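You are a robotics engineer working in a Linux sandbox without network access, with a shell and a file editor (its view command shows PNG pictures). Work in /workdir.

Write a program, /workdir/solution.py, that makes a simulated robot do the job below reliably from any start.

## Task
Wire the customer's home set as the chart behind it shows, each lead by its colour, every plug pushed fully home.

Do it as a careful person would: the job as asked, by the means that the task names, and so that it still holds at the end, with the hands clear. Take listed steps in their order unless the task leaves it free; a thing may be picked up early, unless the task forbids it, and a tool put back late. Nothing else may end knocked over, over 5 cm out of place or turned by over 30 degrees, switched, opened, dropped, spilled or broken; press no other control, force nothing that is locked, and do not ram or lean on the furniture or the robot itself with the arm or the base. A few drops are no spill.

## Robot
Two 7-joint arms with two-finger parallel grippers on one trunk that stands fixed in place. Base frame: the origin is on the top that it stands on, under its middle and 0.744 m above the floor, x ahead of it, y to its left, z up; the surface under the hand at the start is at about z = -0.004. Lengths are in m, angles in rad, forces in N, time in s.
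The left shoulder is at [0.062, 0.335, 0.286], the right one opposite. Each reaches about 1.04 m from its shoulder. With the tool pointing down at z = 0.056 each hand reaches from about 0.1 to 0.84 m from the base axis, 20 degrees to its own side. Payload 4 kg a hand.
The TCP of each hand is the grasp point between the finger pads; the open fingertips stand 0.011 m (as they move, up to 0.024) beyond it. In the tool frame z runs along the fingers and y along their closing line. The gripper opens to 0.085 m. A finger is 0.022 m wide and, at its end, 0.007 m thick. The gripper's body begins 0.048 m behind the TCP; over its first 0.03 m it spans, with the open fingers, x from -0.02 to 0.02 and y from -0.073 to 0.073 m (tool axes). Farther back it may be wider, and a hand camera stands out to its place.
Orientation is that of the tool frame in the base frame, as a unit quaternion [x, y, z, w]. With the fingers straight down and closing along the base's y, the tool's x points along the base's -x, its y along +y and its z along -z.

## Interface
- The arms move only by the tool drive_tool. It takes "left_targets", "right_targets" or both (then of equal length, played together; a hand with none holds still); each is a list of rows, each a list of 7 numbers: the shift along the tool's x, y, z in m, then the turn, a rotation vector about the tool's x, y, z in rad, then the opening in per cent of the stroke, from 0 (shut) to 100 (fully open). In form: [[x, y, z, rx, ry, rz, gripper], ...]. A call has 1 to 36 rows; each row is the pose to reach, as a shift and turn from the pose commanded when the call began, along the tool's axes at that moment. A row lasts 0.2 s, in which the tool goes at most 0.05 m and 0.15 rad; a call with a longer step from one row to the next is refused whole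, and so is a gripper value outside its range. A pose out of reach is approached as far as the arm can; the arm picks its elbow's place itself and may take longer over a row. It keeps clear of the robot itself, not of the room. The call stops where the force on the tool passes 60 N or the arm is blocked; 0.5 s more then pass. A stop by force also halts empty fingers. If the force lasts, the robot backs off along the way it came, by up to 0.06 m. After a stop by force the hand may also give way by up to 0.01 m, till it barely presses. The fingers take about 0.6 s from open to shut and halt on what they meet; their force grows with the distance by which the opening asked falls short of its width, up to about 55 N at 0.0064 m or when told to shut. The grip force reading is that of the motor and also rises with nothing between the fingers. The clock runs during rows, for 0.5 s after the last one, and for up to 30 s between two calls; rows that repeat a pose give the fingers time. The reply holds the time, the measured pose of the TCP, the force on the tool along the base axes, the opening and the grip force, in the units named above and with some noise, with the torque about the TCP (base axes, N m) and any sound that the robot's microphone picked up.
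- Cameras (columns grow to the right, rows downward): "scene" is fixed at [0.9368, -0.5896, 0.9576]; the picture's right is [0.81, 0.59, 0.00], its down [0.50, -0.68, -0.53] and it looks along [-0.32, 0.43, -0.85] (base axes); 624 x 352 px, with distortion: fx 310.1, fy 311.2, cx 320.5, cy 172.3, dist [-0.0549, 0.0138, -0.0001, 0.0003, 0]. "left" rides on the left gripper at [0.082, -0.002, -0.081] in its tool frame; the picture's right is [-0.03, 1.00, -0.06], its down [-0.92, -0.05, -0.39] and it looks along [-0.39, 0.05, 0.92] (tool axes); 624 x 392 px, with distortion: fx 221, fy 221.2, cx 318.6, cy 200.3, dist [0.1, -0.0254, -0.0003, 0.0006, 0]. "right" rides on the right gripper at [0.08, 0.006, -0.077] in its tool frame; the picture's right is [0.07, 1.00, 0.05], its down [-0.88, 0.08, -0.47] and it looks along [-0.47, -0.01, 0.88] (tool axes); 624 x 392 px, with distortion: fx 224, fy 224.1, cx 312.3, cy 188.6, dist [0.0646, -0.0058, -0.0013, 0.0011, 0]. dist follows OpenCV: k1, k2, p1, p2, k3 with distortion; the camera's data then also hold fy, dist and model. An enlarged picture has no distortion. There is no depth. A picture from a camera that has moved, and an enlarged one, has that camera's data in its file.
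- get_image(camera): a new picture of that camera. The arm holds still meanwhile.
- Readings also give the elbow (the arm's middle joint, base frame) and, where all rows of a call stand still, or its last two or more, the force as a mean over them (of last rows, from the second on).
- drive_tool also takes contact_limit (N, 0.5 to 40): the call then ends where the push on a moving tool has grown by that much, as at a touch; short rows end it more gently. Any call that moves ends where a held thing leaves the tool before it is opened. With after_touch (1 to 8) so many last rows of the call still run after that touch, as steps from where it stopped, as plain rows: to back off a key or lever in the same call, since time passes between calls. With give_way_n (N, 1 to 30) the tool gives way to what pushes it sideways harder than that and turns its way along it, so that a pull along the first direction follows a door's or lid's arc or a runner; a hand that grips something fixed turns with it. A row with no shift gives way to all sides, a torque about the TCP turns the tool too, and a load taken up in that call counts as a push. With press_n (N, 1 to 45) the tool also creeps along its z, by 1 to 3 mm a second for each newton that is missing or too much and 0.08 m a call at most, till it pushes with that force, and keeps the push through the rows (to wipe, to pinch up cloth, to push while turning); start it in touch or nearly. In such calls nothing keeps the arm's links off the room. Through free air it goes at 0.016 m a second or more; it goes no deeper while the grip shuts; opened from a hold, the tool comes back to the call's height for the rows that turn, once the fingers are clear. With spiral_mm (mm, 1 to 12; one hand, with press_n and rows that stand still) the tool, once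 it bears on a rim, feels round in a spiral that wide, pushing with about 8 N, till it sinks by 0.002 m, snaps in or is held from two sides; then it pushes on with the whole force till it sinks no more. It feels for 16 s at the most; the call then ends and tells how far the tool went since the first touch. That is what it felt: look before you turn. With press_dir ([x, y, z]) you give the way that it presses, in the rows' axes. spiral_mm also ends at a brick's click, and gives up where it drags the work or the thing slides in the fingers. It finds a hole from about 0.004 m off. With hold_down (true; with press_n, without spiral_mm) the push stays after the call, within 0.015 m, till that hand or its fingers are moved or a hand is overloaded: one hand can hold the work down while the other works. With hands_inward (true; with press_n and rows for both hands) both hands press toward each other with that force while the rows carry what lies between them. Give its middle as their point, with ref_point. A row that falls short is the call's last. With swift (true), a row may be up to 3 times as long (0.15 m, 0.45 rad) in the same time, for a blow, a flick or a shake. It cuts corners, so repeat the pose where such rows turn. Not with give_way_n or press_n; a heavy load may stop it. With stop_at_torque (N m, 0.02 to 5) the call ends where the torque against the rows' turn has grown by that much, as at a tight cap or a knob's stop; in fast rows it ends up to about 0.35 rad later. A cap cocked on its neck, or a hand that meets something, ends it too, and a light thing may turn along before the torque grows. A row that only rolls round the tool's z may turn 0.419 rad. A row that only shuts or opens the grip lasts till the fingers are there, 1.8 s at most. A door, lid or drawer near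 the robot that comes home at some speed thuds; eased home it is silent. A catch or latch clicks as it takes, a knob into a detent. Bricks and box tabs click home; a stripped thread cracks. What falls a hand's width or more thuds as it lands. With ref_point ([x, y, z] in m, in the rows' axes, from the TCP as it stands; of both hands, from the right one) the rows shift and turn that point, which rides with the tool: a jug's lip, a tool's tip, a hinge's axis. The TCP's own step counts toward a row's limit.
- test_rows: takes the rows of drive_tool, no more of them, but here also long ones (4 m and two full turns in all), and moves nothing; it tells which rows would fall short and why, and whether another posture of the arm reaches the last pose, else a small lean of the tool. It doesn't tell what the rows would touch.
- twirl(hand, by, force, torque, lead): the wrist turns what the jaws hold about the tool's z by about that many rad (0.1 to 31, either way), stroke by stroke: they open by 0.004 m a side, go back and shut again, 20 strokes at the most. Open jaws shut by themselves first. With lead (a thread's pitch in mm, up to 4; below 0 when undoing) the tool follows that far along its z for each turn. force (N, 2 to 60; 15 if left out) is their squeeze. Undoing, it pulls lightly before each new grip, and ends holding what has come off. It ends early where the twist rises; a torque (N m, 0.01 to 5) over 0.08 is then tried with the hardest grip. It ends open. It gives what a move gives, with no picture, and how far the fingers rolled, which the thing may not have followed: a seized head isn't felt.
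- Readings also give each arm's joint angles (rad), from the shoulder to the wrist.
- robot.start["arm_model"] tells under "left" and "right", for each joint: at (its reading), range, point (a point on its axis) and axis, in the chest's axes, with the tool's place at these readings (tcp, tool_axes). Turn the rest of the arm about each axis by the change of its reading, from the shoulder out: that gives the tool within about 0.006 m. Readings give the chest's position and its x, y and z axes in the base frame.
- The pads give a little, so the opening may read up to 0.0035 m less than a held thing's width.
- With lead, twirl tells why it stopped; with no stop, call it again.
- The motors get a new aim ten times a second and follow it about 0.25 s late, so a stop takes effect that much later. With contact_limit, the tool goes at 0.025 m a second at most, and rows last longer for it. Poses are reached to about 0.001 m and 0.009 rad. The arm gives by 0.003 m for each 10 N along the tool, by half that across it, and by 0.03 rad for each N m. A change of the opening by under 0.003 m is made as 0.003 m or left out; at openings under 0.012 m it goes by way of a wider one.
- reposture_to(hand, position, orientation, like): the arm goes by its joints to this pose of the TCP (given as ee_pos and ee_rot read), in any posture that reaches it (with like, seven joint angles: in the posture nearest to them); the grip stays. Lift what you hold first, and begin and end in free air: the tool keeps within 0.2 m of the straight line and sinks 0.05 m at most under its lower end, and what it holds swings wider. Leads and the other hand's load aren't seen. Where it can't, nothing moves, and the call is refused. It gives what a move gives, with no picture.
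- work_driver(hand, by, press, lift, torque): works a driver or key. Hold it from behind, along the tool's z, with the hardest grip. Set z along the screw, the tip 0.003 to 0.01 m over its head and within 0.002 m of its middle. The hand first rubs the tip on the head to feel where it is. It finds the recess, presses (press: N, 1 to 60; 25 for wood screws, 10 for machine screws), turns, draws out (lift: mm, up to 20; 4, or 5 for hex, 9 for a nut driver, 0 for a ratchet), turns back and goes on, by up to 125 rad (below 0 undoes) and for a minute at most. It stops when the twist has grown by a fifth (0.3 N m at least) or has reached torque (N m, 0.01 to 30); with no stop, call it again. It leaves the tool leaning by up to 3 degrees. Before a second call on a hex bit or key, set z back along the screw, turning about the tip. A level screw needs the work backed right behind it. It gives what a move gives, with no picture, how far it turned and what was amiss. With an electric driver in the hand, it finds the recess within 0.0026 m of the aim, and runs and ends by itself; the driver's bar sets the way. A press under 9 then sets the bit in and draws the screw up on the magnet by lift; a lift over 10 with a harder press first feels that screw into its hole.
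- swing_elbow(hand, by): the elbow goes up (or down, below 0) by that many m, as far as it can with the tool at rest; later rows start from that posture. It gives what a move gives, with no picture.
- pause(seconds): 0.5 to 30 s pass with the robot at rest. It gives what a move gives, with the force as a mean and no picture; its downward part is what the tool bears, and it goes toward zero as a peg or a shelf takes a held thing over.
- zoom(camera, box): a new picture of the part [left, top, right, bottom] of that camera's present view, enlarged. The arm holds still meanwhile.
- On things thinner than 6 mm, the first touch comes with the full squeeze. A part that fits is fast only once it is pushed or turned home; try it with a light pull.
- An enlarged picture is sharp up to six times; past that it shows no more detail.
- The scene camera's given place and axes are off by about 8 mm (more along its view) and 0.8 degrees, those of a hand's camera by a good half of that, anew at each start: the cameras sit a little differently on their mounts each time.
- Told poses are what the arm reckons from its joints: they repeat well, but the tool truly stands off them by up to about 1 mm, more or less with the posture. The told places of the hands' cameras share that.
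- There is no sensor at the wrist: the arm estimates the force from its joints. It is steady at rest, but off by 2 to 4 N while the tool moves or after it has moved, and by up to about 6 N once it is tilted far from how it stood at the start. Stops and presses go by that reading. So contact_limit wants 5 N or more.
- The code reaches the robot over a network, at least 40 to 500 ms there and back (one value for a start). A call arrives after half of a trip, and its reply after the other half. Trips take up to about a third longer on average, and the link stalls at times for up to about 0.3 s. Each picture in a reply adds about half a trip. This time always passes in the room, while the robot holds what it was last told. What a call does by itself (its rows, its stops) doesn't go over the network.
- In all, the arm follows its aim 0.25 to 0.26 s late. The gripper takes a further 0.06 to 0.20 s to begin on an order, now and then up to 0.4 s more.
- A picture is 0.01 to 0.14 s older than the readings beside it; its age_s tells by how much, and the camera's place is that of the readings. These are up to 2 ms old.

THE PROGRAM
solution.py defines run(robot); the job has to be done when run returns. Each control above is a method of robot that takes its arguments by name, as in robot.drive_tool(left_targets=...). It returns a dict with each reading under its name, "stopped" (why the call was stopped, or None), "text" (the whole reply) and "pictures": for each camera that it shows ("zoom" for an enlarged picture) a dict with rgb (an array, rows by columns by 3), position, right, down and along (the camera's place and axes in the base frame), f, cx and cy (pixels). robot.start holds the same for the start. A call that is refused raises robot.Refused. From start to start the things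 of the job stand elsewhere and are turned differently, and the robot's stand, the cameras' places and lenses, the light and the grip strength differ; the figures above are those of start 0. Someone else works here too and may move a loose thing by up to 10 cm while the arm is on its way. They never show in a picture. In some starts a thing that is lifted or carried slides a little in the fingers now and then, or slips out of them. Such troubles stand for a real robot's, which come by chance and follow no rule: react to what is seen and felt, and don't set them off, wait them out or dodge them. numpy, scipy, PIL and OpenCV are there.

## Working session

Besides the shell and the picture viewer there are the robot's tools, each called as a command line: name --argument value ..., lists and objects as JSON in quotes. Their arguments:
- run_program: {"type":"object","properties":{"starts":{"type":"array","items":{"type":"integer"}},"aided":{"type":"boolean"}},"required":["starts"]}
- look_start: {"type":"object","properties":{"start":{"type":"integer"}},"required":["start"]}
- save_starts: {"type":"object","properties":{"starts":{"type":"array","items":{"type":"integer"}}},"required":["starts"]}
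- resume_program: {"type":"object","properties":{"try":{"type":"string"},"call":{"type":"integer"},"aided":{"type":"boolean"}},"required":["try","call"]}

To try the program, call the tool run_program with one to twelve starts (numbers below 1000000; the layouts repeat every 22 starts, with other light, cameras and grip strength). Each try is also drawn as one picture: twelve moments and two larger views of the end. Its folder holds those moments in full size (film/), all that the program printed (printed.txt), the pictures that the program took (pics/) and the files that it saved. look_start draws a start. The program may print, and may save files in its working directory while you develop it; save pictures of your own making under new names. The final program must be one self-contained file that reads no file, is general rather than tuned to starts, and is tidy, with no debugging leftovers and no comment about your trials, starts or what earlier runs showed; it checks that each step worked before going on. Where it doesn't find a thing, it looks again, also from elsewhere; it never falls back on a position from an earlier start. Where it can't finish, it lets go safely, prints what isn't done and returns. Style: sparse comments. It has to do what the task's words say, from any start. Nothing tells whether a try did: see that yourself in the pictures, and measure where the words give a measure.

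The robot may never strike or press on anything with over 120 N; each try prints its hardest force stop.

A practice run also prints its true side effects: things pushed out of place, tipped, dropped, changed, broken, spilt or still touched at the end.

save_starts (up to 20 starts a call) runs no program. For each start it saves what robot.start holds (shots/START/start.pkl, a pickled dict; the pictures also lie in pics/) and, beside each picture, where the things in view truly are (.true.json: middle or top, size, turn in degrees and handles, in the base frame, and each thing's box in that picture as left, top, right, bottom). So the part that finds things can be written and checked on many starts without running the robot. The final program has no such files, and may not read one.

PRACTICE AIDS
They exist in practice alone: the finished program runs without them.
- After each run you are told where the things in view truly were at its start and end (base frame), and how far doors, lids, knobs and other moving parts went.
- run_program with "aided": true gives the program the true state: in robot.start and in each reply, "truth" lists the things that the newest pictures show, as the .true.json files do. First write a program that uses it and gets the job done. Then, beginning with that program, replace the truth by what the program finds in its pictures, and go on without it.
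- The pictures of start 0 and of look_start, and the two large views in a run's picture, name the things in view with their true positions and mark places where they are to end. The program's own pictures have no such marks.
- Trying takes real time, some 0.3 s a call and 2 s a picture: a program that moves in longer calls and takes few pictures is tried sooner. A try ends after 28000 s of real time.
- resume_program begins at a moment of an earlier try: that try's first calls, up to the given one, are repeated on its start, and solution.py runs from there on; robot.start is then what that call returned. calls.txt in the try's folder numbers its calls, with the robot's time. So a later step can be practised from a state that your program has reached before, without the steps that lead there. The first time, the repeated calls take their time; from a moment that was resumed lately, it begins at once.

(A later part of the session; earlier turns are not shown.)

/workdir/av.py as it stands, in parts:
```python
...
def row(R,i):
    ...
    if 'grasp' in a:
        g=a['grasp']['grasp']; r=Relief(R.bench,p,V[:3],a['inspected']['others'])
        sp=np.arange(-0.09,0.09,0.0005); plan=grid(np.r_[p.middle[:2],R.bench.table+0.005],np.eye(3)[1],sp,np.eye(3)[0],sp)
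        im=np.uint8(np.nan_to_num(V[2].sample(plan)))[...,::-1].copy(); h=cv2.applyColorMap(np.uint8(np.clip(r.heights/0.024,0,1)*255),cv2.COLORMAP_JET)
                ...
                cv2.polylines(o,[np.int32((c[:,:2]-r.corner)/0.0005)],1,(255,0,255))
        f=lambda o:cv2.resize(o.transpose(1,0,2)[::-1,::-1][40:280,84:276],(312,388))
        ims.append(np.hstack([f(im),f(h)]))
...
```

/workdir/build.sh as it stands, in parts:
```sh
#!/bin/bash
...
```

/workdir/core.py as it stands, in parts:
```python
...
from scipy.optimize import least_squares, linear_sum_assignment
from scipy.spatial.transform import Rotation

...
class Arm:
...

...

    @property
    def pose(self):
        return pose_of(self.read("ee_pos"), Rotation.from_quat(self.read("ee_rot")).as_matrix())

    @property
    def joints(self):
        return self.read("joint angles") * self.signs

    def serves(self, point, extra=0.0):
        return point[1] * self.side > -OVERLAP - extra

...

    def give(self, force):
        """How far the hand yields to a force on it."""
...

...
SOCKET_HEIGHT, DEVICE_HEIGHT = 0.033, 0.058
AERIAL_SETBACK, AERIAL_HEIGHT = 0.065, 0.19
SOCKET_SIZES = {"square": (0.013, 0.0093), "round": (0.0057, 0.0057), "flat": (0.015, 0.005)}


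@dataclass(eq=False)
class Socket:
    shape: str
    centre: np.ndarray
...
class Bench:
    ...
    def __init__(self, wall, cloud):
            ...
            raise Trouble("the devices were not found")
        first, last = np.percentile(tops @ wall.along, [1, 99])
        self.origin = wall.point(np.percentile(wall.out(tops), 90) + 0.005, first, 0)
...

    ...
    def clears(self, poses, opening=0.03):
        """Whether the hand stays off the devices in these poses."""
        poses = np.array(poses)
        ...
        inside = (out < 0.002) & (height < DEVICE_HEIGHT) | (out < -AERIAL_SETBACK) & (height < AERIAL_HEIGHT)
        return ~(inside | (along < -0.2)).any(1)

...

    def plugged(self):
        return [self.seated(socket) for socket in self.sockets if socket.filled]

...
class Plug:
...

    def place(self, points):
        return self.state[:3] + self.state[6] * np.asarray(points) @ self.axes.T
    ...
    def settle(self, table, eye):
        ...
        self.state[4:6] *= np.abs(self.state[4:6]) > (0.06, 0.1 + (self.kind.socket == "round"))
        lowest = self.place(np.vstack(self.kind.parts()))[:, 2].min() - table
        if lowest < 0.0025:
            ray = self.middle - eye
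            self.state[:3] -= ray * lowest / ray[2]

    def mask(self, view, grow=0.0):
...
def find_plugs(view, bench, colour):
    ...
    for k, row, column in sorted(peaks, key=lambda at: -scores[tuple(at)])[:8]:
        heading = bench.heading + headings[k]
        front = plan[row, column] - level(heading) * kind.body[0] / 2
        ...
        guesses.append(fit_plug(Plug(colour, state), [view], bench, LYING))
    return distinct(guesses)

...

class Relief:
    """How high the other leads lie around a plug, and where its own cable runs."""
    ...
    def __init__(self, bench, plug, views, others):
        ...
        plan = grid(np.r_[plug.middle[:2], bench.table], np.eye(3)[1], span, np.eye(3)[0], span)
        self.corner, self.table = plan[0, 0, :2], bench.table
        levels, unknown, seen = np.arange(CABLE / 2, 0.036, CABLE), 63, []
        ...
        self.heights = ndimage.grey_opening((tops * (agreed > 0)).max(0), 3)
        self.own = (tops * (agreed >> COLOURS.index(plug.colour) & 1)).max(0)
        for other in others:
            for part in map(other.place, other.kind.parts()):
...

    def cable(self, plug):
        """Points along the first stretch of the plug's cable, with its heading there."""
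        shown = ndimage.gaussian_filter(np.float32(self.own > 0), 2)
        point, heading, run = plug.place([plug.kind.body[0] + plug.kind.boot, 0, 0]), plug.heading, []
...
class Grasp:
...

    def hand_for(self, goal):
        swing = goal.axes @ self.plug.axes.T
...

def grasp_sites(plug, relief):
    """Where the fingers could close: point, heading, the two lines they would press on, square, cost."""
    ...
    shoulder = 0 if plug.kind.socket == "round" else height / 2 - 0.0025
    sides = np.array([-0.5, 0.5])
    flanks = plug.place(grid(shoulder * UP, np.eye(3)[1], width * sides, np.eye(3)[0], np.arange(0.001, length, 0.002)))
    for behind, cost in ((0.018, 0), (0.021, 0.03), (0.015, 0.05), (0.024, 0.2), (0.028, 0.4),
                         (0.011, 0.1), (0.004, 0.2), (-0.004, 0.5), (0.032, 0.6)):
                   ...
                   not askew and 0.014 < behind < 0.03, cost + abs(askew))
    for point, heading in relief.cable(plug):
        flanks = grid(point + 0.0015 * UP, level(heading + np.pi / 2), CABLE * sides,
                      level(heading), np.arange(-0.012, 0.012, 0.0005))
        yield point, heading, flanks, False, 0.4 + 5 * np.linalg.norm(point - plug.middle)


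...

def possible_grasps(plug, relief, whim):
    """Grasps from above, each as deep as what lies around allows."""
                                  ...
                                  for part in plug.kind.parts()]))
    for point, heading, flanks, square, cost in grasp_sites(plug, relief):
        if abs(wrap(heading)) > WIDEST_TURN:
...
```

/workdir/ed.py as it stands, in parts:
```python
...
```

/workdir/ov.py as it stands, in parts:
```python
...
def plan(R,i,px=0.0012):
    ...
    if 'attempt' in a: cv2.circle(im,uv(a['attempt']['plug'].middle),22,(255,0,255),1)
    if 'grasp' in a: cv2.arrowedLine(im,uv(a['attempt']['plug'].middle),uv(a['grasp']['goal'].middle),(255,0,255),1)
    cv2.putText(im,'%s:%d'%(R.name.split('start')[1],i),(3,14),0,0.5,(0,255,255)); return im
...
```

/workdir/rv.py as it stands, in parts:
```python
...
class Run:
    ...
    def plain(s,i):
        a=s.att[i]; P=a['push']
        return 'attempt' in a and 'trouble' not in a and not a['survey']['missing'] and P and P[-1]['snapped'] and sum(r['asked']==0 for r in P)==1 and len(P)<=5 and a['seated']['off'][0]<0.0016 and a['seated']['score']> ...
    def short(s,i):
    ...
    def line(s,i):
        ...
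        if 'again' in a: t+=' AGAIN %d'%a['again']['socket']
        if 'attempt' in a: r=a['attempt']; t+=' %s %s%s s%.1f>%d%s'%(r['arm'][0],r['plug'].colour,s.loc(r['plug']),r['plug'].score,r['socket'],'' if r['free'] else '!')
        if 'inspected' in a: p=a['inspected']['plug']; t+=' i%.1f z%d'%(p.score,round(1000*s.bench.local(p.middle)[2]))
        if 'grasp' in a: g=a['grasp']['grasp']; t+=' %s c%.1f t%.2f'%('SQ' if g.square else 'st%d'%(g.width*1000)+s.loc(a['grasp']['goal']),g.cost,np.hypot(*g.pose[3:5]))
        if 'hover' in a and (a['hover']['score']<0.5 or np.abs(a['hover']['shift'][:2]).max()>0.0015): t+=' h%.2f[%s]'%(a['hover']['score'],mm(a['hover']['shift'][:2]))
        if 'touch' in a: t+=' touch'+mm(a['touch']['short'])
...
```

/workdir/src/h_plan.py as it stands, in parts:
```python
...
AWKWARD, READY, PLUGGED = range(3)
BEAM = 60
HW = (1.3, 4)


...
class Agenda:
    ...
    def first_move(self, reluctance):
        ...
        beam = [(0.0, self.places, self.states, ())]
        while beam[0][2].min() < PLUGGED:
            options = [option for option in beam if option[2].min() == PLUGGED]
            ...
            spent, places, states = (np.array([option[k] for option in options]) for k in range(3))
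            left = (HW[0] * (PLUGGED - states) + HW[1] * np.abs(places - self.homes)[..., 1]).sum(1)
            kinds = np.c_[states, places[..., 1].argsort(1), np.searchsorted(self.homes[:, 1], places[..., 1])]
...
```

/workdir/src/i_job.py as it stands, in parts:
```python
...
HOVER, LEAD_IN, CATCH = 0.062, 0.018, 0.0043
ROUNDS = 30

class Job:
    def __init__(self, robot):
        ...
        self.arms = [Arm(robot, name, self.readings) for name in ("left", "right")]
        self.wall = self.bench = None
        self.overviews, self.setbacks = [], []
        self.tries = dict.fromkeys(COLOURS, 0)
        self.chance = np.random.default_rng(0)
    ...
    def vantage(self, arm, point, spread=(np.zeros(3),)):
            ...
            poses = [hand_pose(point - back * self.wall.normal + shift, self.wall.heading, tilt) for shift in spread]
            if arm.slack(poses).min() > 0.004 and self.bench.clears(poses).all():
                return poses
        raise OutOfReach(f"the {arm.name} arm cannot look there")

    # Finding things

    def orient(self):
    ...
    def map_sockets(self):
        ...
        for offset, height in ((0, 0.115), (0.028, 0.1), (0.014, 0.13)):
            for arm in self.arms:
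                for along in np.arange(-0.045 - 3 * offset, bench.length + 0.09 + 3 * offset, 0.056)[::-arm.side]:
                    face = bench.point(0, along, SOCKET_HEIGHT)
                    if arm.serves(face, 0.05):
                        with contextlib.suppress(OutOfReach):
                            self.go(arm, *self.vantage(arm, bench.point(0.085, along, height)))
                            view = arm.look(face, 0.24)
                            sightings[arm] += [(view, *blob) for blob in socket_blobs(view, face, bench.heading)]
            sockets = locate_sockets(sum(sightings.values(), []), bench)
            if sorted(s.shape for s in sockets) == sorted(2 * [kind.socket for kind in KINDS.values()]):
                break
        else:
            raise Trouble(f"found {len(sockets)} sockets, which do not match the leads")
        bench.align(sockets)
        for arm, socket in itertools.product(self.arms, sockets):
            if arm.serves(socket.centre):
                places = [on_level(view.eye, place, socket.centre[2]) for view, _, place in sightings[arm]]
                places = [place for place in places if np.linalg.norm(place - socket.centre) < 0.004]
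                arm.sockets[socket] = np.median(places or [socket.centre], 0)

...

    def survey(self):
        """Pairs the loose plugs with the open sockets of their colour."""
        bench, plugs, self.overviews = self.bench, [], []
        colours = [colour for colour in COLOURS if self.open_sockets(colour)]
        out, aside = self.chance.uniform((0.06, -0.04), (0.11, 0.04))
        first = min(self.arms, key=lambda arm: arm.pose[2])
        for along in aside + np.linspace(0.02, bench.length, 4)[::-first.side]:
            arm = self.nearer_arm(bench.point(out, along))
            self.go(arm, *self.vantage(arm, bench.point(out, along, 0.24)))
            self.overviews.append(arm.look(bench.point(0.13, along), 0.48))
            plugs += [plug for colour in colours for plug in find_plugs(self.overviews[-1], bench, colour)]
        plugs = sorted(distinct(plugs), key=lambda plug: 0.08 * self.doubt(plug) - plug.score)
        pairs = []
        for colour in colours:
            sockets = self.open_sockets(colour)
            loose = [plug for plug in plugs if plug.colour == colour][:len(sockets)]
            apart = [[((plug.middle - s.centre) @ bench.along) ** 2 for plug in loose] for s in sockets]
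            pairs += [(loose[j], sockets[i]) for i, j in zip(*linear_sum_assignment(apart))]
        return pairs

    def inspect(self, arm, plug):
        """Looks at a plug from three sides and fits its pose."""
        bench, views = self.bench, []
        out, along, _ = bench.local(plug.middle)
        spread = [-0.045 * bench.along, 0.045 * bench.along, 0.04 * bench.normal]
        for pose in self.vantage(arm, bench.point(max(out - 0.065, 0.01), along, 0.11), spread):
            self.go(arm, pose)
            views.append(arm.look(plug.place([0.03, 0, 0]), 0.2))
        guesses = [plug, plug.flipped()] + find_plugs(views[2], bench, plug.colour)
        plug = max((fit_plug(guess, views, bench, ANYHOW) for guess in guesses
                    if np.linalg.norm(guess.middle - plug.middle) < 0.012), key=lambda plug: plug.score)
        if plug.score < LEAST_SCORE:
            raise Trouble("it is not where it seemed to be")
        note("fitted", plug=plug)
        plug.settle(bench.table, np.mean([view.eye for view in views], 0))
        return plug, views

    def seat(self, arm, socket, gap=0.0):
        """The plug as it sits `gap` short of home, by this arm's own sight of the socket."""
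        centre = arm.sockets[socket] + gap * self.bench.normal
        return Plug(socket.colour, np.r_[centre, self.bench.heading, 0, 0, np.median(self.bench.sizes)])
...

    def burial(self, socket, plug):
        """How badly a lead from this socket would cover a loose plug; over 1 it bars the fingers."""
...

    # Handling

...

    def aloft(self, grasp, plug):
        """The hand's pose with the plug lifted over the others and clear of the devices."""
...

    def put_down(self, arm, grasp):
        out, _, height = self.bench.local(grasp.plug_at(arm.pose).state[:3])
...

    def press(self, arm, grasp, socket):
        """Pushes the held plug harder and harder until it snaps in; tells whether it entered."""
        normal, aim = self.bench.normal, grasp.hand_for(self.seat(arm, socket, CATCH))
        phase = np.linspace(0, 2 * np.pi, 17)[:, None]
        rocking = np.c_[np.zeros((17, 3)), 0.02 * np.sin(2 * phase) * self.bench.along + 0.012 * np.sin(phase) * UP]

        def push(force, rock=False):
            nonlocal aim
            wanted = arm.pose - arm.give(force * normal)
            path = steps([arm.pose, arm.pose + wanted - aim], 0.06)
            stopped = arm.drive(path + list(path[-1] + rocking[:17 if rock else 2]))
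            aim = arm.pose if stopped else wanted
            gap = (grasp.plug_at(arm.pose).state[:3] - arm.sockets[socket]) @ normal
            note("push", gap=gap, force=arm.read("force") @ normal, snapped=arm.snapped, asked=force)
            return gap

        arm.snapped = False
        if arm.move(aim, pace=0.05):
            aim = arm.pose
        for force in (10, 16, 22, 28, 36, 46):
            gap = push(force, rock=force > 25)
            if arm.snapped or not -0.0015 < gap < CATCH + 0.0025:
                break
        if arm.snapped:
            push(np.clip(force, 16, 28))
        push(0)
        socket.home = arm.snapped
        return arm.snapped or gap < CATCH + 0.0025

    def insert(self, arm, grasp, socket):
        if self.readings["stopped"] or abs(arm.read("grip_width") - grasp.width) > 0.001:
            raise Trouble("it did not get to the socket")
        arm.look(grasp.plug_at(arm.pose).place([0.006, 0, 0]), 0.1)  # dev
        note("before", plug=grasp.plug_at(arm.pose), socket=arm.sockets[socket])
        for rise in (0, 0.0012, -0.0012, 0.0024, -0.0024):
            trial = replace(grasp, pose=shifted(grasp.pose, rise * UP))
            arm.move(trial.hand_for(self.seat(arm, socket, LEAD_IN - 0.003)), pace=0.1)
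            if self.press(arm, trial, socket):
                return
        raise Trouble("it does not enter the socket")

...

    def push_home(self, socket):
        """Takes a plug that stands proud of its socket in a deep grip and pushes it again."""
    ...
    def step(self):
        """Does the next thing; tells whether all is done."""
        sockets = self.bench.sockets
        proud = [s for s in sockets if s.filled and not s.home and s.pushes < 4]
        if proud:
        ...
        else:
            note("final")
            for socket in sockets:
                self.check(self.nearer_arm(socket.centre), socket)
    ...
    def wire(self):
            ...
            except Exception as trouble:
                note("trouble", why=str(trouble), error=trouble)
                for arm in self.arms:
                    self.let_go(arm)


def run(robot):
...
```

View /workdir/v/a.png

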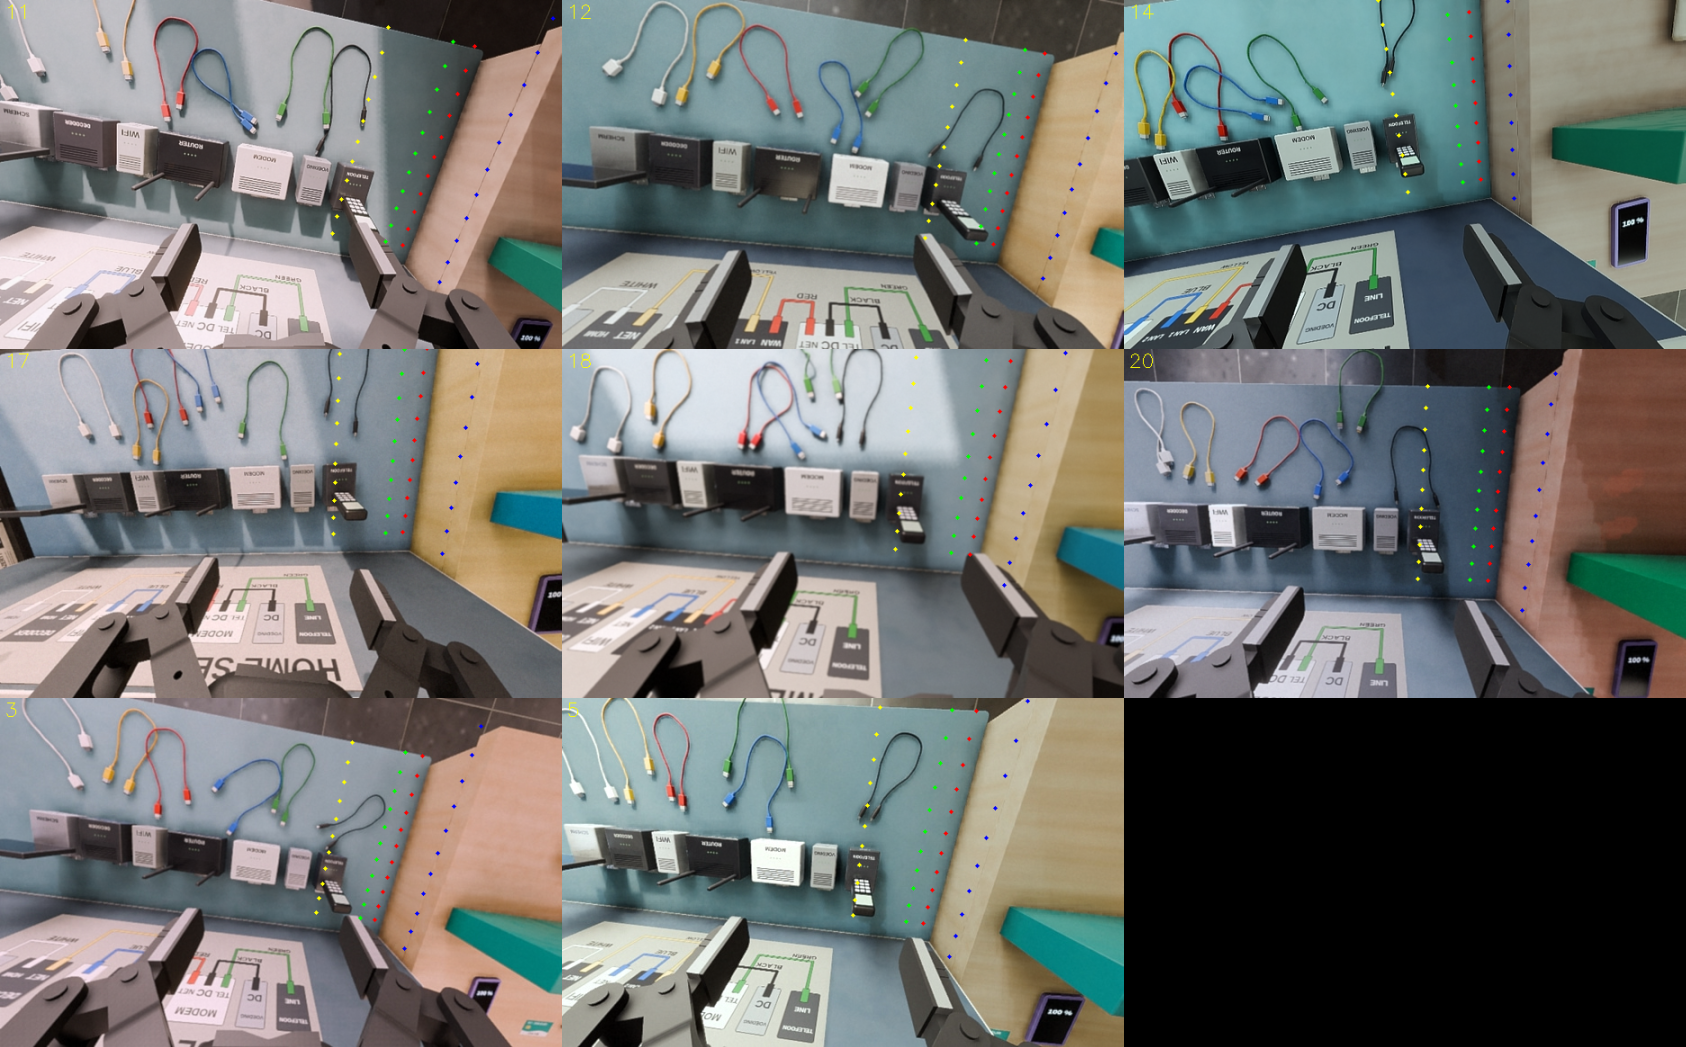

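```bash
cd /workdir
python3 - <<'E'
from ed import *
sub('a_base','from scipy.spatial.transform','from scipy.sparse.csgraph import dijkstra\nfrom scipy.spatial.transform')
sub('h_plan','left = (HW[0] * (PLUGGED - states) + HW[1] * np.abs(places - self.homes)[..., 1]).sum(1)','left = (1.3 * (PLUGGED - states) + 6 * np.abs(places - self.homes)[..., 1]).sum(1)')
sub('h_plan','BEAM = 60\nHW = (1.3, 4)\n','BEAM = 120\n')
sub('h_plan','while beam[0][2].min() < PLUGGED:','while beam[0][2].min() < PLUGGED and len(beam[0][3]) < 24:')
sub('e_socket','(along < -0.2)).any(1)','(along < -COUNTER)).any(1)')
sub('e_socket','AERIAL_SETBACK, AERIAL_HEIGHT = 0.065, 0.19\n','AERIAL_SETBACK, AERIAL_HEIGHT = 0.065, 0.19\nCOUNTER = 0.19  # room between the first socket and the counter beside the table\n')
sub('e_socket','first, last = np.percentile(tops @ wall.along, [1, 99])','first, last = np.percentile(tops @ wall.along, [1, 99]) + [0.04, 0]')
sub('e_socket','Whether the hand stays off the devices in these poses','Whether the hand stays off the devices and the counter in these poses')

between('g_grasp','class Relief:','        self.corner, self.table','''def trace_cable(points, start):
    """Thins the points seen of a cable; gives each its heading and its distance along the cable from start."""
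    flat = points[:, :2] @ [1, 1j]
    near = np.abs(np.unique(np.round(flat / 0.005))[:, None] * 0.005 - flat) < 0.009
    weights = near / near.sum(1, keepdims=True)
    offsets = flat - (weights @ flat)[:, None]
    moment = (weights * offsets ** 2).sum(1)
    slim = np.abs(moment) > np.maximum(0.65 * (weights * np.abs(offsets) ** 2).sum(1), 0.003 ** 2)
    nodes = np.r_[start[:2] @ [1, 1j], weights @ flat]
    gaps = np.abs(nodes[:, None] - nodes)
    distances = dijkstra(gaps + 8 * np.maximum(gaps - 0.014, 0), indices=0)[1:]
    return list(zip((weights @ points)[slim], np.angle(moment[slim]) / 2, distances[slim]))


class Floor:
    """A map of where each lead lies on the table."""

    PIXEL = 0.0015

    def __init__(self, bench, views):
        self.bench = bench
        self.plan = grid(bench.point(0, -0.2, CABLE / 2), bench.normal, np.arange(0, 0.3, self.PIXEL),
                         bench.along, np.arange(0, bench.length + 0.4, self.PIXEL))
        self.shown = {colour: bench.holds(self.plan) & (np.fmax.reduce(
            [view.sample(self.plan, colour_maps(view, bench)[colour]) for view in views]) > 0.5) for colour in COLOURS}

    def cable(self, plug):
        return trace_cable(self.plan[self.shown[plug.colour]], plug.tail)

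    def crowding(self, plugs):
        """The share of the fingers' room around each of these like plugs that other leads take."""
        taken = sum(self.shown[colour] for colour in COLOURS if colour != plugs[0].colour)
        room = grid(0, np.eye(3)[0], np.linspace(-0.01, 0.042, 20), np.eye(3)[1], np.linspace(-0.024, 0.024, 19))
        out, along, _ = self.bench.local(np.array([plug.place(room) for plug in plugs]))
        cells = np.array([out, along + 0.2]) / self.PIXEL
        return ndimage.map_coordinates(taken, cells, order=0, cval=1).mean((1, 2))


class Relief:
    """How high the leads lie around a spot on a plug's cable, the plug itself left out."""

    PIXEL = 0.0005

    def __init__(self, bench, spot, plug, views, others):
        span = np.arange(-0.09, 0.09, self.PIXEL)
        plan = grid(np.r_[spot[:2], bench.table], np.eye(3)[1], span, np.eye(3)[0], span)
''')
sub('g_grasp','''        self.own = (tops * (agreed >> COLOURS.index(plug.colour) & 1)).max(0)
''','''        own = (tops * (agreed >> COLOURS.index(plug.colour) & 1)).max(0)[::2, ::2]
        self.cable = trace_cable((plan[::2, ::2] + (own[..., None] - CABLE / 2) * UP)[own > 0], spot)
''')
between('g_grasp','\n    def cable(self, plug):\n        """Points along','\n\n@dataclass','')
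sub('g_grasp','''    for point, heading in relief.cable(plug):
        flanks = grid(point + 0.0015 * UP, level(heading + np.pi / 2), CABLE * sides,
                      level(heading), np.arange(-0.012, 0.012, 0.0005))
        yield point, heading, flanks, False, 0.4 + 5 * np.linalg.norm(point - plug.middle)
''','''

def cable_sites(relief):
    for point, heading, distance in relief.cable:
        if 0.004 < distance < 0.06:
            flanks = grid(point + 0.0015 * UP, level(heading + np.pi / 2), CABLE * np.array([-0.5, 0.5]),
                          level(heading), np.arange(-0.012, 0.012, 0.0005))
            yield point, heading, flanks, False, 0.5 + 5 * distance
''')
sub('g_grasp','def grasp_sites(plug, relief):','def plug_sites(plug):')
sub('g_grasp','''    sides = np.array([-0.5, 0.5])
    flanks = plug.place(grid(shoulder * UP, np.eye(3)[1], width * sides, np.eye(3)[0], np.arange(0.001, length, 0.002)))
''','''    flanks = plug.place(grid(shoulder * UP, np.eye(3)[1], width * np.array([-0.5, 0.5]),
                             np.eye(3)[0], np.arange(0.001, length, 0.002)))
''')
sub('g_grasp','def possible_grasps(plug, relief, whim):','def possible_grasps(plug, sites, relief, whim):')
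sub('g_grasp','in grasp_sites(plug, relief):','in sites:')
sub('g_grasp','''    def hand_for(self, goal):''','''    @property
    def tip(self):
        return self.pose[:3] + finger_reach(self.width) * axes_of(self.pose)[:, 2]

    def hand_for(self, goal):''')
sub('f_plug','''    def place(self, points):''','''    @property
    def tail(self):
        return self.place([self.kind.body[0] + self.kind.boot, 0, 0])

    @property
    def lowest(self):
        return self.place(np.vstack(self.kind.parts()))[:, 2].min()

    def place(self, points):''')
sub('f_plug','''        lowest = self.place(np.vstack(self.kind.parts()))[:, 2].min() - table
        if lowest < 0.0025:
            ray = self.middle - eye
            self.state[:3] -= ray * lowest / ray[2]
''','''        if self.lowest - table < 0.0025:
            ray = self.middle - eye
            self.state[:3] -= ray * (self.lowest - table) / ray[2]
''')
sub('e_socket','''    def plugged(self):''','''    def lying(self, colour, middle, heading):
        length, _, height = KINDS[colour].body
        return Plug(colour, np.r_[(middle - level(heading) * length / 2)[:2], self.table + height / 2, heading, 0, 0, 1])

    def plugged(self):''')
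between('f_plug','        heading = bench.heading + headings[k]','    return distinct(guesses)','''        guess = bench.lying(colour, plan[row, column], bench.heading + headings[k])
        guesses.append(fit_plug(guess, [view], bench, LYING))
''')

J='i_job'
sub(J,'ROUNDS = 30','ROUNDS = 45')
sub(J,'''        self.wall = self.bench = None
        self.overviews, self.setbacks = [], []
''','''        self.wall = self.bench = self.floor = self.agenda = None
        self.loose, self.setbacks = {}, []
''')
sub(J,'self.bench.clears(poses).all():\n                return poses','self.bench.clears(poses, arm.opening).all():\n                return poses')
sub(J,'''    # Finding things
''','''    def ease_up(self, arm, pose):
        """Raises the hand gently, shedding a lead that has caught on a finger."""
        for shake in (0.02, -0.04, 0.05, -0.06):
            with contextlib.suppress(Trouble):
                return arm.travel(pose, pace=0.5, contact_limit=7)
            if not self.readings["stopped"]:
                return
            note("caught", force=arm.read("force"))
            across = level(arm.pose[5] + np.pi / 2)
            aside = np.copysign(shake, arm.read("force") @ across if shake > 0 else -arm.read("force") @ across)
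            slack = shifted(arm.pose, aside / 2 * across - 0.2 * self.bench.local(arm.pose[:3])[2] * UP)
            if self.bench.clears([slack], arm.opening)[0]:
                with contextlib.suppress(Trouble):
                    arm.travel(slack, pace=0.3, contact_limit=7)
        raise Trouble(f"the {arm.name} hand is caught")

    def let_go(self, arm):
        if arm.opening == 0:
            arm.grip(max(float(arm.read("grip_width")) + 0.007, 0.012))
        height = self.bench.local(arm.pose[:3])[2]
        if height < 0.08:
            self.ease_up(arm, shifted(arm.pose, (0.095 - height) * UP))

    def withdraw(self, arm):
        self.let_go(arm)
        _, along, height = self.bench.local(arm.pose[:3])
        if height < 0.2:
            self.ease_up(arm, *self.vantage(arm, self.bench.point(0.08, max(along, -0.05), 0.22)))

    # Finding things
''')
sub(J,'np.arange(-0.045 - 3 * offset, bench.length','np.arange(-0.04 - offset, bench.length')
between(J,'    def survey(self):','    def seat(self','''    def survey(self):
        """Finds a loose plug for each open socket; a lead's left end belongs in its left socket."""
        bench, views = self.bench, []
        out, aside = self.chance.uniform((0.06, -0.04), (0.11, 0.04))
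        first = min(self.arms, key=lambda arm: arm.pose[2])
        for along in aside + np.linspace(0.02, bench.length, 4)[::-first.side]:
            arm = self.nearer_arm(bench.point(out, along))
            self.go(arm, *self.vantage(arm, bench.point(out, along, 0.24)))
            views.append(arm.look(bench.point(0.13, along), 0.48))
        self.floor, self.loose = Floor(bench, views), {}
        colours = [colour for colour in COLOURS if self.open_sockets(colour)]
        plugs = distinct([plug for view in views for colour in colours for plug in find_plugs(view, bench, colour)])
        for plug in plugs:
            plug.score -= 0.07 * self.doubt(plug)
        for colour in colours:
            sockets = self.open_sockets(colour)
            ends = [plug for plug in distinct(plugs) if plug.colour == colour][:len(sockets)]
            known = ends + [plug for plug in bench.plugged() if plug.colour == colour]
            if len(known) == 1:
                run = [spot for spot in self.floor.cable(known[0]) if 0.15 < spot[2] < 0.5]
                ends += [bench.lying(colour, *spot[:2]) for spot in sorted(run, key=lambda spot: -spot[2])[:1]]
            left = sum(level(plug.heading + np.pi / 2) for plug in ends) + 0.5 * bench.along
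            self.loose.update(zip(sockets, sorted(ends, key=lambda plug: plug.place([0.1, 0, 0]) @ left)))

    def close_views(self, arm, spot):
        """Looks at a spot on the table from three sides."""
        bench, views = self.bench, []
        out, along, _ = bench.local(spot)
        spread = [-0.045 * bench.along, 0.045 * bench.along, 0.04 * bench.normal]
        for pose in self.vantage(arm, bench.point(max(out - 0.08, 0.01), max(along, -0.05), 0.11), spread):
            self.go(arm, pose)
            views.append(arm.look(spot, 0.2))
        return views

    def inspect(self, plug, views):
        """The plug's exact pose in close views."""
        guesses = [plug, plug.flipped()] + find_plugs(views[2], self.bench, plug.colour)
        guesses = [g for g in guesses if np.linalg.norm(g.middle - plug.middle) < (0.012 if plug.score else 0.05)]
        plug = max((fit_plug(guess, views, self.bench, ANYHOW) for guess in guesses), key=lambda plug: plug.score)
        if plug.score < LEAST_SCORE:
            raise Trouble("it is not where it seemed to be")
        note("fitted", plug=plug)
        plug.settle(self.bench.table, np.mean([view.eye for view in views], 0))
        return plug

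''')
between(J,'    def burial(self','    # Handling','''    def choose(self):
        """The next move: the socket whose plug it is, the arm, the plug's next place, and whether it goes in."""
        sockets = self.bench.sockets
        handiness = {socket: np.array([self.handiness(arm, [plug], socket)[0] for arm in self.arms])
                     for socket, plug in self.loose.items()}
        unwilling = {s: 0.7 * self.doubt(plug) + 0.5 * max(0.8 - plug.score, 0) for s, plug in self.loose.items()}
        self.agenda = Agenda(self.bench, self.loose, [s for s in self.loose if handiness[s].max() > 4])
        number, place, plugging = self.agenda.first_move(
            lambda i, _, plugging: unwilling[sockets[i]] + 0.25 * self.tries[sockets[i].colour] * (not plugging))
        socket = sockets[number]
        serves = np.array([arm.serves(self.bench.point(*place)) for arm in self.arms])
        worth = handiness[socket] + 5 * serves * (handiness[socket] > 1.5)
        worth += self.chance.uniform(0, 2 * self.doubt(self.loose[socket]), 2)
        return socket, self.arms[np.argmax(worth)], place, plugging

    def plan_grasp(self, arm, plug, spot, views, socket=None):
        """The best grasp within reach near a spot; a square one only if it can go on to the socket."""
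        others = [other for other in [*self.loose.values(), *self.bench.plugged()]
                  if np.linalg.norm(other.middle - plug.middle) > (0.01 if other.score else 0.03)]
        relief = Relief(self.bench, spot, plug, views, others)
        note("inspected", plug=plug, others=others, table=self.bench.table, spot=spot)
        doubt = self.doubt(plug) + self.tries[plug.colour] // 4
        sites = [*cable_sites(relief), *(plug_sites(plug) if np.allclose(spot, plug.tail) else ())]
        grasps = list(possible_grasps(plug, sites, relief, lambda: self.chance.uniform(0, 0.8 * min(doubt, 3))))
        grasps = ([g for g in grasps if g.square and socket]
                  + [replace(g, square=False, cost=g.cost + 1.5 / (1 + doubt)) for g in grasps])
        grasps.sort(key=lambda grasp: grasp.cost)
        for first in range(0, len(grasps), 80):
            batch = grasps[first:first + 80]
            slack = arm.slack([grasp.pose for grasp in batch])
            for i in np.argsort([grasp.cost for grasp in batch] - 50 * slack.clip(0, 0.005)):
                grasp = batch[i]
                if (slack[i] > 0 and self.bench.clears([grasp.pose], grasp.opening)[0]
                        and arm.spans(grasp.pose, shifted(grasp.pose, HOVER * UP))
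                        and (not grasp.square or self.can_insert(arm, [grasp], socket)[0])):
                    return grasp
        raise OutOfReach("the fingers cannot get at it")

    def plan_haul(self, plug):
        """An arm and a grasp on the nearest free stretch of the cable of a plug that cannot be taken itself."""
        run = [spot for spot in self.floor.cable(plug) if spot[2] > 0.03]
        if not run:
            raise Trouble("its cable was not found")
        stand_ins = [self.bench.lying(plug.colour, point, heading) for point, heading, _ in run]
        reach = np.array([self.handiness(arm, stand_ins, None) for arm in self.arms])
        costs = np.sqrt([distance for *_, distance in run]) + self.floor.crowding(stand_ins)
        costs += np.interp(reach.max(0), (0, 1, 2), (2, 0.05, 0))
        costs += self.chance.uniform(0, 0.05 * self.doubt(plug), len(run))
        best = np.argmin(costs)
        arm, spot = self.arms[np.argmax(reach[:, best])], run[best][0]
        note("haul", spot=spot, distance=run[best][2])
        return arm, self.plan_grasp(arm, plug, spot, self.close_views(arm, spot))

    def resting_pose(self, arm, grasp, socket, place):
        """The hand's pose for laying a plug down near a place, free and handy for plugging in."""
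        bench, plug, agenda = self.bench, grasp.plug, self.agenda
        number, along = bench.sockets.index(socket), bench.local(grasp.tip)[1]
        trail = np.linalg.norm((plug.middle - grasp.tip)[:2])
        lanes = np.arange(min(along, place[1]) - 0.1 - trail, max(along, place[1]) + 0.1 + trail, 0.015)
        spots = grid(bench.point(0, 0), bench.normal, np.arange(0.04, 0.15, 0.015), bench.along, lanes).reshape(-1, 3)
        poses, goals, costs = [], [], []
        for share, tilt in itertools.product((0, 0.5, 0.9), (0.1, 0.22, 0.4)):
            heading = np.clip(grasp.pose[5] + share * wrap(bench.heading - plug.heading), -WIDEST_TURN, WIDEST_TURN)
            held = replace(grasp, pose=hand_pose(np.zeros(3), heading, tilt, bench.heading))
            laid = grasp.plug_at(held.pose)
            height = 0.001 + np.clip(held.tip[2] - laid.lowest, 0.012 * tilt, 0.012)
            for spot in spots:
                behind = (plug.middle - spot) * (1 - UP)
                if trail < 0.065:
                    goals.append(bench.lying(plug.colour, spot + laid.middle - held.tip, laid.heading))
                else:
                    dragged = spot + unit(behind) * min(np.linalg.norm(behind), trail)
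                    goals.append(bench.lying(plug.colour, dragged, np.arctan2(-behind[1], -behind[0])))
                poses.append(shifted(held.pose, spot + height * UP - held.tip))
                taut = np.linalg.norm(bench.local(spot)[:2] - agenda.places[agenda.mates[number]]) + trail - 0.33
                costs.append(0.3 * np.hypot(*laid.state[4:6]) + 30 * max(taut, 0)
                             + 0.8 * (1 - np.cos(goals[-1].heading - bench.heading))
                             + 2 * over(0.025, np.linalg.norm(goals[-1].middle - plug.middle), 0.02))
        poses, places = np.array(poses), np.array([bench.local(goal.middle)[:2] for goal in goals])
        costs += 10 * self.floor.crowding(goals) + np.abs(places - place) @ [10, 6]
        costs += agenda.harm(agenda.places, agenda.states, number, places, np.zeros(len(places), bool))
        costs += self.chance.uniform(0, 0.1 * self.tries[plug.colour], len(costs))
        costs += 9 * ~bench.holds(np.array([goal.middle for goal in goals]))
        for batch in np.array_split(np.argsort(costs), len(costs) // 250 + 1):
            batch = batch[arm.serves(poses[batch].T) & bench.clears(poses[batch], grasp.opening)
                          & (arm.slack(poses[batch]) > 0.001)]
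            if len(batch):
                handiness = np.max([self.handiness(a, [goals[i] for i in batch], socket) for a in self.arms], 0)
                best = batch[np.argmin(costs[batch] - 0.3 * handiness)]
                note("goal", goal=goals[best])
                return poses[best]
        raise OutOfReach("there is no better place for it")

''')
between(J,'    def aloft(self','    def put_down','''    def aloft(self, grasp, pose):
        """The pose above this one at which the plug is over the others and clear of the devices."""
        out = self.bench.local(grasp.plug_at(pose).state[:3])[0]
        back = np.clip(LEAD_IN - out, 0, LEAD_IN) * self.bench.normal
        return shifted(pose, back + (0.08 - self.bench.local(pose[:3])[2]) * UP)

    def carry(self, arm, grasp, goal):
        if arm.move(self.aloft(grasp, grasp.pose), pace=0.3, contact_limit=12):
            raise Trouble("its lead is caught")
        arm.travel(self.aloft(grasp, goal), pace=0.5, contact_limit=12)
        if arm.read("grip_width") < min(grasp.width, 0.012) / 2:
            raise Trouble("it slipped from the fingers")
        arm.get_ready(goal)
        arm.move(goal, pace=0.12, contact_limit=8)

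''')
between(J,'    def press(self','    def push_home','''    def press(self, arm, grasp, socket):
        """Pushes the held plug harder and harder until it snaps in; tells whether it entered."""
        normal, aim = self.bench.normal, grasp.hand_for(self.seat(arm, socket, CATCH))
        outside = grasp.plug.kind.nose[0] - 0.0022
        phase = np.linspace(0, 2 * np.pi, 17)[:, None]
        rocking = np.c_[np.zeros((17, 3)), 0.012 * np.sin(2 * phase) * self.bench.along + 0.012 * np.sin(phase) * UP]

        def push(force, rock=False):
            nonlocal aim
            held = grasp.plug_at(arm.pose)
            held.state[3:6] = self.bench.heading, 0, 0
            wanted = grasp.hand_for(held) - arm.give(force * normal)
            path = steps([arm.pose, arm.pose + wanted - aim], 0.06)
            roomy = over(arm.room(arm.joints[None])[0], 1.5 * ARM_MARGIN, ARM_MARGIN)
            stopped = arm.drive(path + (list(path[-1] + roomy * rocking) if rock else 2 * path[-1:]))
            aim = arm.pose if stopped else wanted
            gap = (grasp.plug_at(arm.pose).state[:3] - arm.sockets[socket]) @ normal
            note("push", gap=gap, force=arm.read("force") @ normal, snapped=arm.snapped, asked=force)
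            return gap

        arm.snapped = False
        if arm.move(aim, pace=0.05):
            aim = arm.pose
        for force in (10, 16, 22, 28, 36, 46):
            gap = push(force, rock=force > 30)
            if arm.snapped or gap < -0.0015 or force > 10 and gap > outside:
                break
        if arm.snapped:
            push(np.clip(force, 16, 28))
        push(0)
        socket.home = arm.snapped
        return arm.snapped or gap < outside

    def insert(self, arm, grasp, socket):
        if self.readings["stopped"] or abs(arm.read("grip_width") - grasp.width) > 0.001:
            raise Trouble("it did not get to the socket")
        arm.look(grasp.plug_at(arm.pose).place([0.006, 0, 0]), 0.1)  # dev
        note("before", plug=grasp.plug_at(arm.pose), socket=arm.sockets[socket])
        for rise in (0, 0.0012, -0.0012, 0.0024, -0.0024):
            trial = replace(grasp, pose=shifted(grasp.pose, rise * UP))
            arm.move(trial.hand_for(self.seat(arm, socket, LEAD_IN - 0.003)), pace=0.1)
            if self.press(arm, trial, socket):
                return
        raise Trouble("it does not enter the socket")

    def attempt(self, socket, arm, place, plugging):
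        """Plugs a plug in, or lays it where that can be done later."""
        plug, grasp = self.loose[socket], None
        note("attempt", arm=arm.name, plug=plug, socket=self.bench.sockets.index(socket), free=plugging, place=place, plan=self.agenda.plan)
        if self.doubt(plug) % 3 < 2:
            views = self.close_views(arm, plug.place([0.03, 0, 0]))
            plug = self.inspect(plug, views)
            with contextlib.suppress(OutOfReach):
                grasp = self.plan_grasp(arm, plug, plug.tail, views, socket if plugging else None)
        if grasp is None:
            arm, grasp = self.plan_haul(plug)
        goal = (grasp.hand_for(self.seat(arm, socket, LEAD_IN)) if grasp.square
                else self.resting_pose(arm, grasp, socket, place))
        note("grasp", grasp=grasp, pose=goal)
        self.take(arm, grasp, self.aloft(grasp, grasp.pose))
        try:
            self.carry(arm, grasp, grasp.hand_for(self.seat(arm, socket, LEAD_IN)) if grasp.square else goal)
            if grasp.square:
                self.insert(arm, grasp, socket)
                socket.filled = True
        except Trouble:
            self.put_down(arm, grasp)
            raise
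        finally:
            self.let_go(arm)
            if grasp.square:
                self.check(arm, socket)

''')
sub(J,'''        goal = (grasp.hand_for(self.seat(arm, socket, LEAD_IN)) if grasp.square
                else self.resting_pose(arm, grasp, socket, place))
''','''        goal = None if grasp.square else self.resting_pose(arm, grasp, socket, place)
''')
between(J,'''        sockets = self.bench.sockets
        proud''','''        else:
            note("final")''','''        for arm in self.arms:
            self.withdraw(arm)
        sockets = self.bench.sockets
        proud = [s for s in sockets if s.filled and not s.home and s.pushes < 4]
        if proud:
            self.push_home(proud[0])
        elif self.open_sockets():
            self.survey()
            note("survey", plugs=list(self.loose.values()), numbers=[sockets.index(s) for s in self.loose], missing=len(self.open_sockets()) - sum(p.score > 0 for p in self.loose.values()), filled=[s.filled for s in sockets])
            if self.loose:
                socket, *move = self.choose()
                try:
                    self.attempt(socket, *move)
                except Trouble:
                    self.setbacks.append((socket.colour, self.loose[socket].middle))
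                    raise
                finally:
                    self.tries[socket.colour] = 0 if socket.filled else self.tries[socket.colour] + 1
''')
sub(J,'''                note("trouble", why=str(trouble), error=trouble)
                for arm in self.arms:
                    self.let_go(arm)
''','''                note("trouble", why=str(trouble), error=trouble)
''')
sub(J,'job.let_go(arm)','job.withdraw(arm)')

s=open('rv.py').read()
s=s.replace("s.loc(a['grasp']['goal'])","s.loc(a.get('goal',a['grasp'])['goal'])").replace("'' if r['free'] else '!')","'' if r['free'] else '!%d'%(1000*r.get('place',[0,0])[1]))")
s=s.replace("        if 'hover' in a and","        if 'haul' in a: t+=' HAUL%d(%d,%d)'%(1000*a['haul']['distance'],*(1000*np.array(s.bench.local(a['haul']['spot'])[:2])))\n        if 'caught' in a: t+=' CAUGHT%s'%a['caught']['force']\n        if 'hover' in a and")
s=s.replace("'trouble' not in a and","'trouble' not in a and 'caught' not in a and")
open('rv.py','w').write(s)
s=open('ov.py').read().replace("a['grasp']['goal'].middle","a['goal']['goal'].middle if 'goal' in a else b.sockets[a['attempt']['socket']].centre"); open('ov.py','w').write(s)
s=open('av.py').read().replace("r=Relief(R.bench,p,V[:3],a['inspected']['others'])","sp0=a['inspected'].get('spot',p.tail); k=V.index(a['inspected']['view'])-2; V=V[k:]; r=Relief(R.bench,sp0,p,V[:3],a['inspected']['others'])").replace("np.r_[p.middle[:2],R.bench","np.r_[sp0[:2],R.bench").replace("[40:280,84:276]","[70:310,84:276]"); open('av.py','w').write(s)
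E
./build.sh devlog.py
cat > t17.py <<'E'
# offline replay of survey + planner on a logged run: t17.py RUN [attempts]
from rv import *
import time
def job(R,i=None):
    j=Job.__new__(Job); j.wall=R.wall; j.bench=b=R.bench; j.setbacks=[]; j.tries=dict.fromkeys(COLOURS,0); j.chance=np.random.default_rng(0); b.sizes=[1.]
    j.arms=[Arm(None,n,R.L[0][2]) for n in('left','right')]
    for a in j.arms: a.wall=j.wall; a.sockets={s:s.centre for s in b.sockets if a.serves(s.centre)}
    j.notes={}; core.note=lambda w,**k:j.notes.update({w:k})
    if i is not None:
        for s in b.sockets: s.filled=False
        for a in R.att[:i]:
            for w,r in a['ev']:
                if w=='seated': b.sockets[r['socket']].filled=r['score']>0.4
        V=list(R.att[i]['over']); j.go=lambda *a:None
        for a in j.arms: a.look=lambda *x:V.pop(0)
        j.survey()
    return j
if __name__=='__main__':
  R=Run(sys.argv[1]); b=R.bench
  for i in map(int,sys.argv[2].split(',')) if sys.argv[2:] else range(len(R.att)):
    a=R.att[i]
    if 'inspected' not in a: continue
    t0=time.time(); j=job(R,i); t=time.time(); s,arm,place,plugging=j.choose(); t1=time.time()
    print(i,'plan',arm.name,' '.join('%d%s'%(i,'' if pl else '>%d'%(g[1]*100)) for i,g,pl in j.agenda.plan),[ (p.colour,R.loc(p)) for p in j.loose.values() if not p.score])
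    p=a['inspected']['plug']; s=min(j.loose,key=lambda s:np.linalg.norm(j.loose[s].middle-p.middle)); H=[j.handiness(x,[p],s)[0] for x in j.arms]; arm=j.arms[np.argmax(H)]
    j.close_views=lambda *x:a['views'][:3]
    try: g=j.plan_grasp(arm,p,p.tail,a['views'][:3],s)
    except Trouble as e:
        print('  ',p.colour,R.loc(p),np.round(H,1),e)
        try: arm,g=j.plan_haul(p)
        except Trouble as e: print('   haul',e,np.round(b.local(j.notes['haul']['spot']),3),j.notes['haul']['distance']); continue
    t2=time.time(); pose=None if g.square else j.resting_pose(arm,g,s,np.r_[HANDY,b.local(s.centre)[1]]); A=axes_of(g.pose); tip=g.tip
    print('  ',p.colour[:3],R.loc(p),np.round(H),'SQ' if g.square else R.loc(j.notes['goal']['goal'])+str(np.round(b.local(pose[:3]),3)),'c%.1f w%d o%d'%(g.cost,g.width*1000,g.opening*1000),'x%d z%.1f'%(1000*(tip-p.state[:3])@p.axes[:,0],1000*(tip[2]-b.table)),'t%.2f/%.2f ask%.1f sl%.0f'%(A[2,0],A[2,1],wrap(g.pose[5]-p.heading),1000*arm.slack([g.pose])[0]),np.round([t-t0,t1-t,t2-t1,time.time()-t2]))
E
python3 t17.py 018_start5 0,1,17,24; python3 t17.py 018_start21 1,23;  python3 t17.py 018_start8 2,16; python3 t17.py 018_start15 1
```

```text
0 plan left 6>41 2>29 0>7 3>13 8>37 11 9 10 2 7>32 4 8>47 6 7 5 8 0>3 1 0 3 []
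1 plan right 0>10 4>25 6>49 9>58 2 0 3 1>10 1 10 11>73 11 5 4 8>53 7 9 6 8 []
   green (211,116|77) [-9. -0.] the fingers cannot get at it
   haul the fingers cannot get at it [0.137 0.245 0.002] 0.9360203436897641
23 plan right 0>2 0 []
   green (209,110|93) [-9. -0.] the fingers cannot get at it
   haul the fingers cannot get at it [0.058 0.172 0.002] 0.3767889319041471
2 plan left 9>57 4 5>34 8 7 5 10 11 3 1>6 2 0 1 9 6 []
1 plan right 5>46 6>51 9>58 11>73 10>65 0>12 2>19 11 10 9 4>33 6 2 8 7 0 4 5 3 1 []
   red (175,479|-74) [-9.   0.9] the fingers cannot get at it
   haul the fingers cannot get at it [0.188 0.429 0.002] 0.030628381979189465Traceback (most recent call last):
  File "/workdir/t17.py", line 27, in <module>
    try: g=j.plan_grasp(arm,p,p.tail,a['views'][:3],s)
           ~~~~~~~~~~~~^^^^^^^^^^^^^^^^^^^^^^^^^^^^^^^
  File "/workdir/core.py", line 1445, in plan_grasp
    and arm.spans(grasp.pose, shifted(grasp.pose, HOVER * UP))
        ^^^^^^^^^
AttributeError: 'Arm' object has no attribute 'spans'. Did you mean: 'signs'?
Traceback (most recent call last):
  File "/workdir/t17.py", line 27, in <module>
    try: g=j.plan_grasp(arm,p,p.tail,a['views'][:3],s)
           ~~~~~~~~~~~~^^^^^^^^^^^^^^^^^^^^^^^^^^^^^^^
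  File "/workdir/core.py", line 1445, in plan_grasp
    and arm.spans(grasp.pose, shifted(grasp.pose, HOVER * UP))
        ^^^^^^^^^
AttributeError: 'Arm' object has no attribute 'spans'. Did you mean: 'signs'?
```

```bash
cd /workdir && python3 - <<'E'
from ed import *
sub('c_arm','''    def give(self, force):''','''    def spans(self, *poses):
        """Whether the hand can go through these poses in one posture."""
        joints, least = (v[0] for v in self.postures(poses[0][None]))
        for pose in steps(poses):
            joints, room = self.follow(joints, pose)
            least = np.minimum(least, room)
        return least.max() > ARM_MARGIN + 0.001

    def give(self, force):''')
E
./build.sh devlog.py; cat > t26.py <<'E'
from t17 import *
from ov import plan
ims=[]
for x in sys.argv[1:]:
    n,k,i,c=x.split(':'); R=Run(n+'_start'+k); j=job(R,int(i)); b=R.bench; im=plan(R,int(i)); px=0.0012
    uv=lambda p:(int((0.9-b.local(p)[1])/px),int((0.3-b.local(p)[0])/px))
    p=max([p for p in j.loose.values() if p.colour==c],key=lambda p:b.local(p.middle)[0])
    for m,(q,h,d) in enumerate(sorted(j.floor.cable(p),key=lambda s:s[2])):
        cv2.line(im,uv(q-0.004*level(h+1.57)),uv(q+0.004*level(h+1.57)),(255,0,255))
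        if m%12==0: cv2.putText(im,'%d'%(d*100),uv(q),0,0.4,(0,0,0))
    f=np.uint8(np.clip(128+sum(j.floor.shown[c][...,None]*(np.array(BGR[c])-128) for c in COLOURS),0,255))[::-1,::-1]
    ims+=[im,cv2.resize(f,im.shape[1::-1])]
mont(ims,2,'v/a.png')
E
python3 t26.py 018:21:1:green 018:21:23:green 018:5:24:red 018:15:1:red 018:20:27:black
```

```text
(no output)
```

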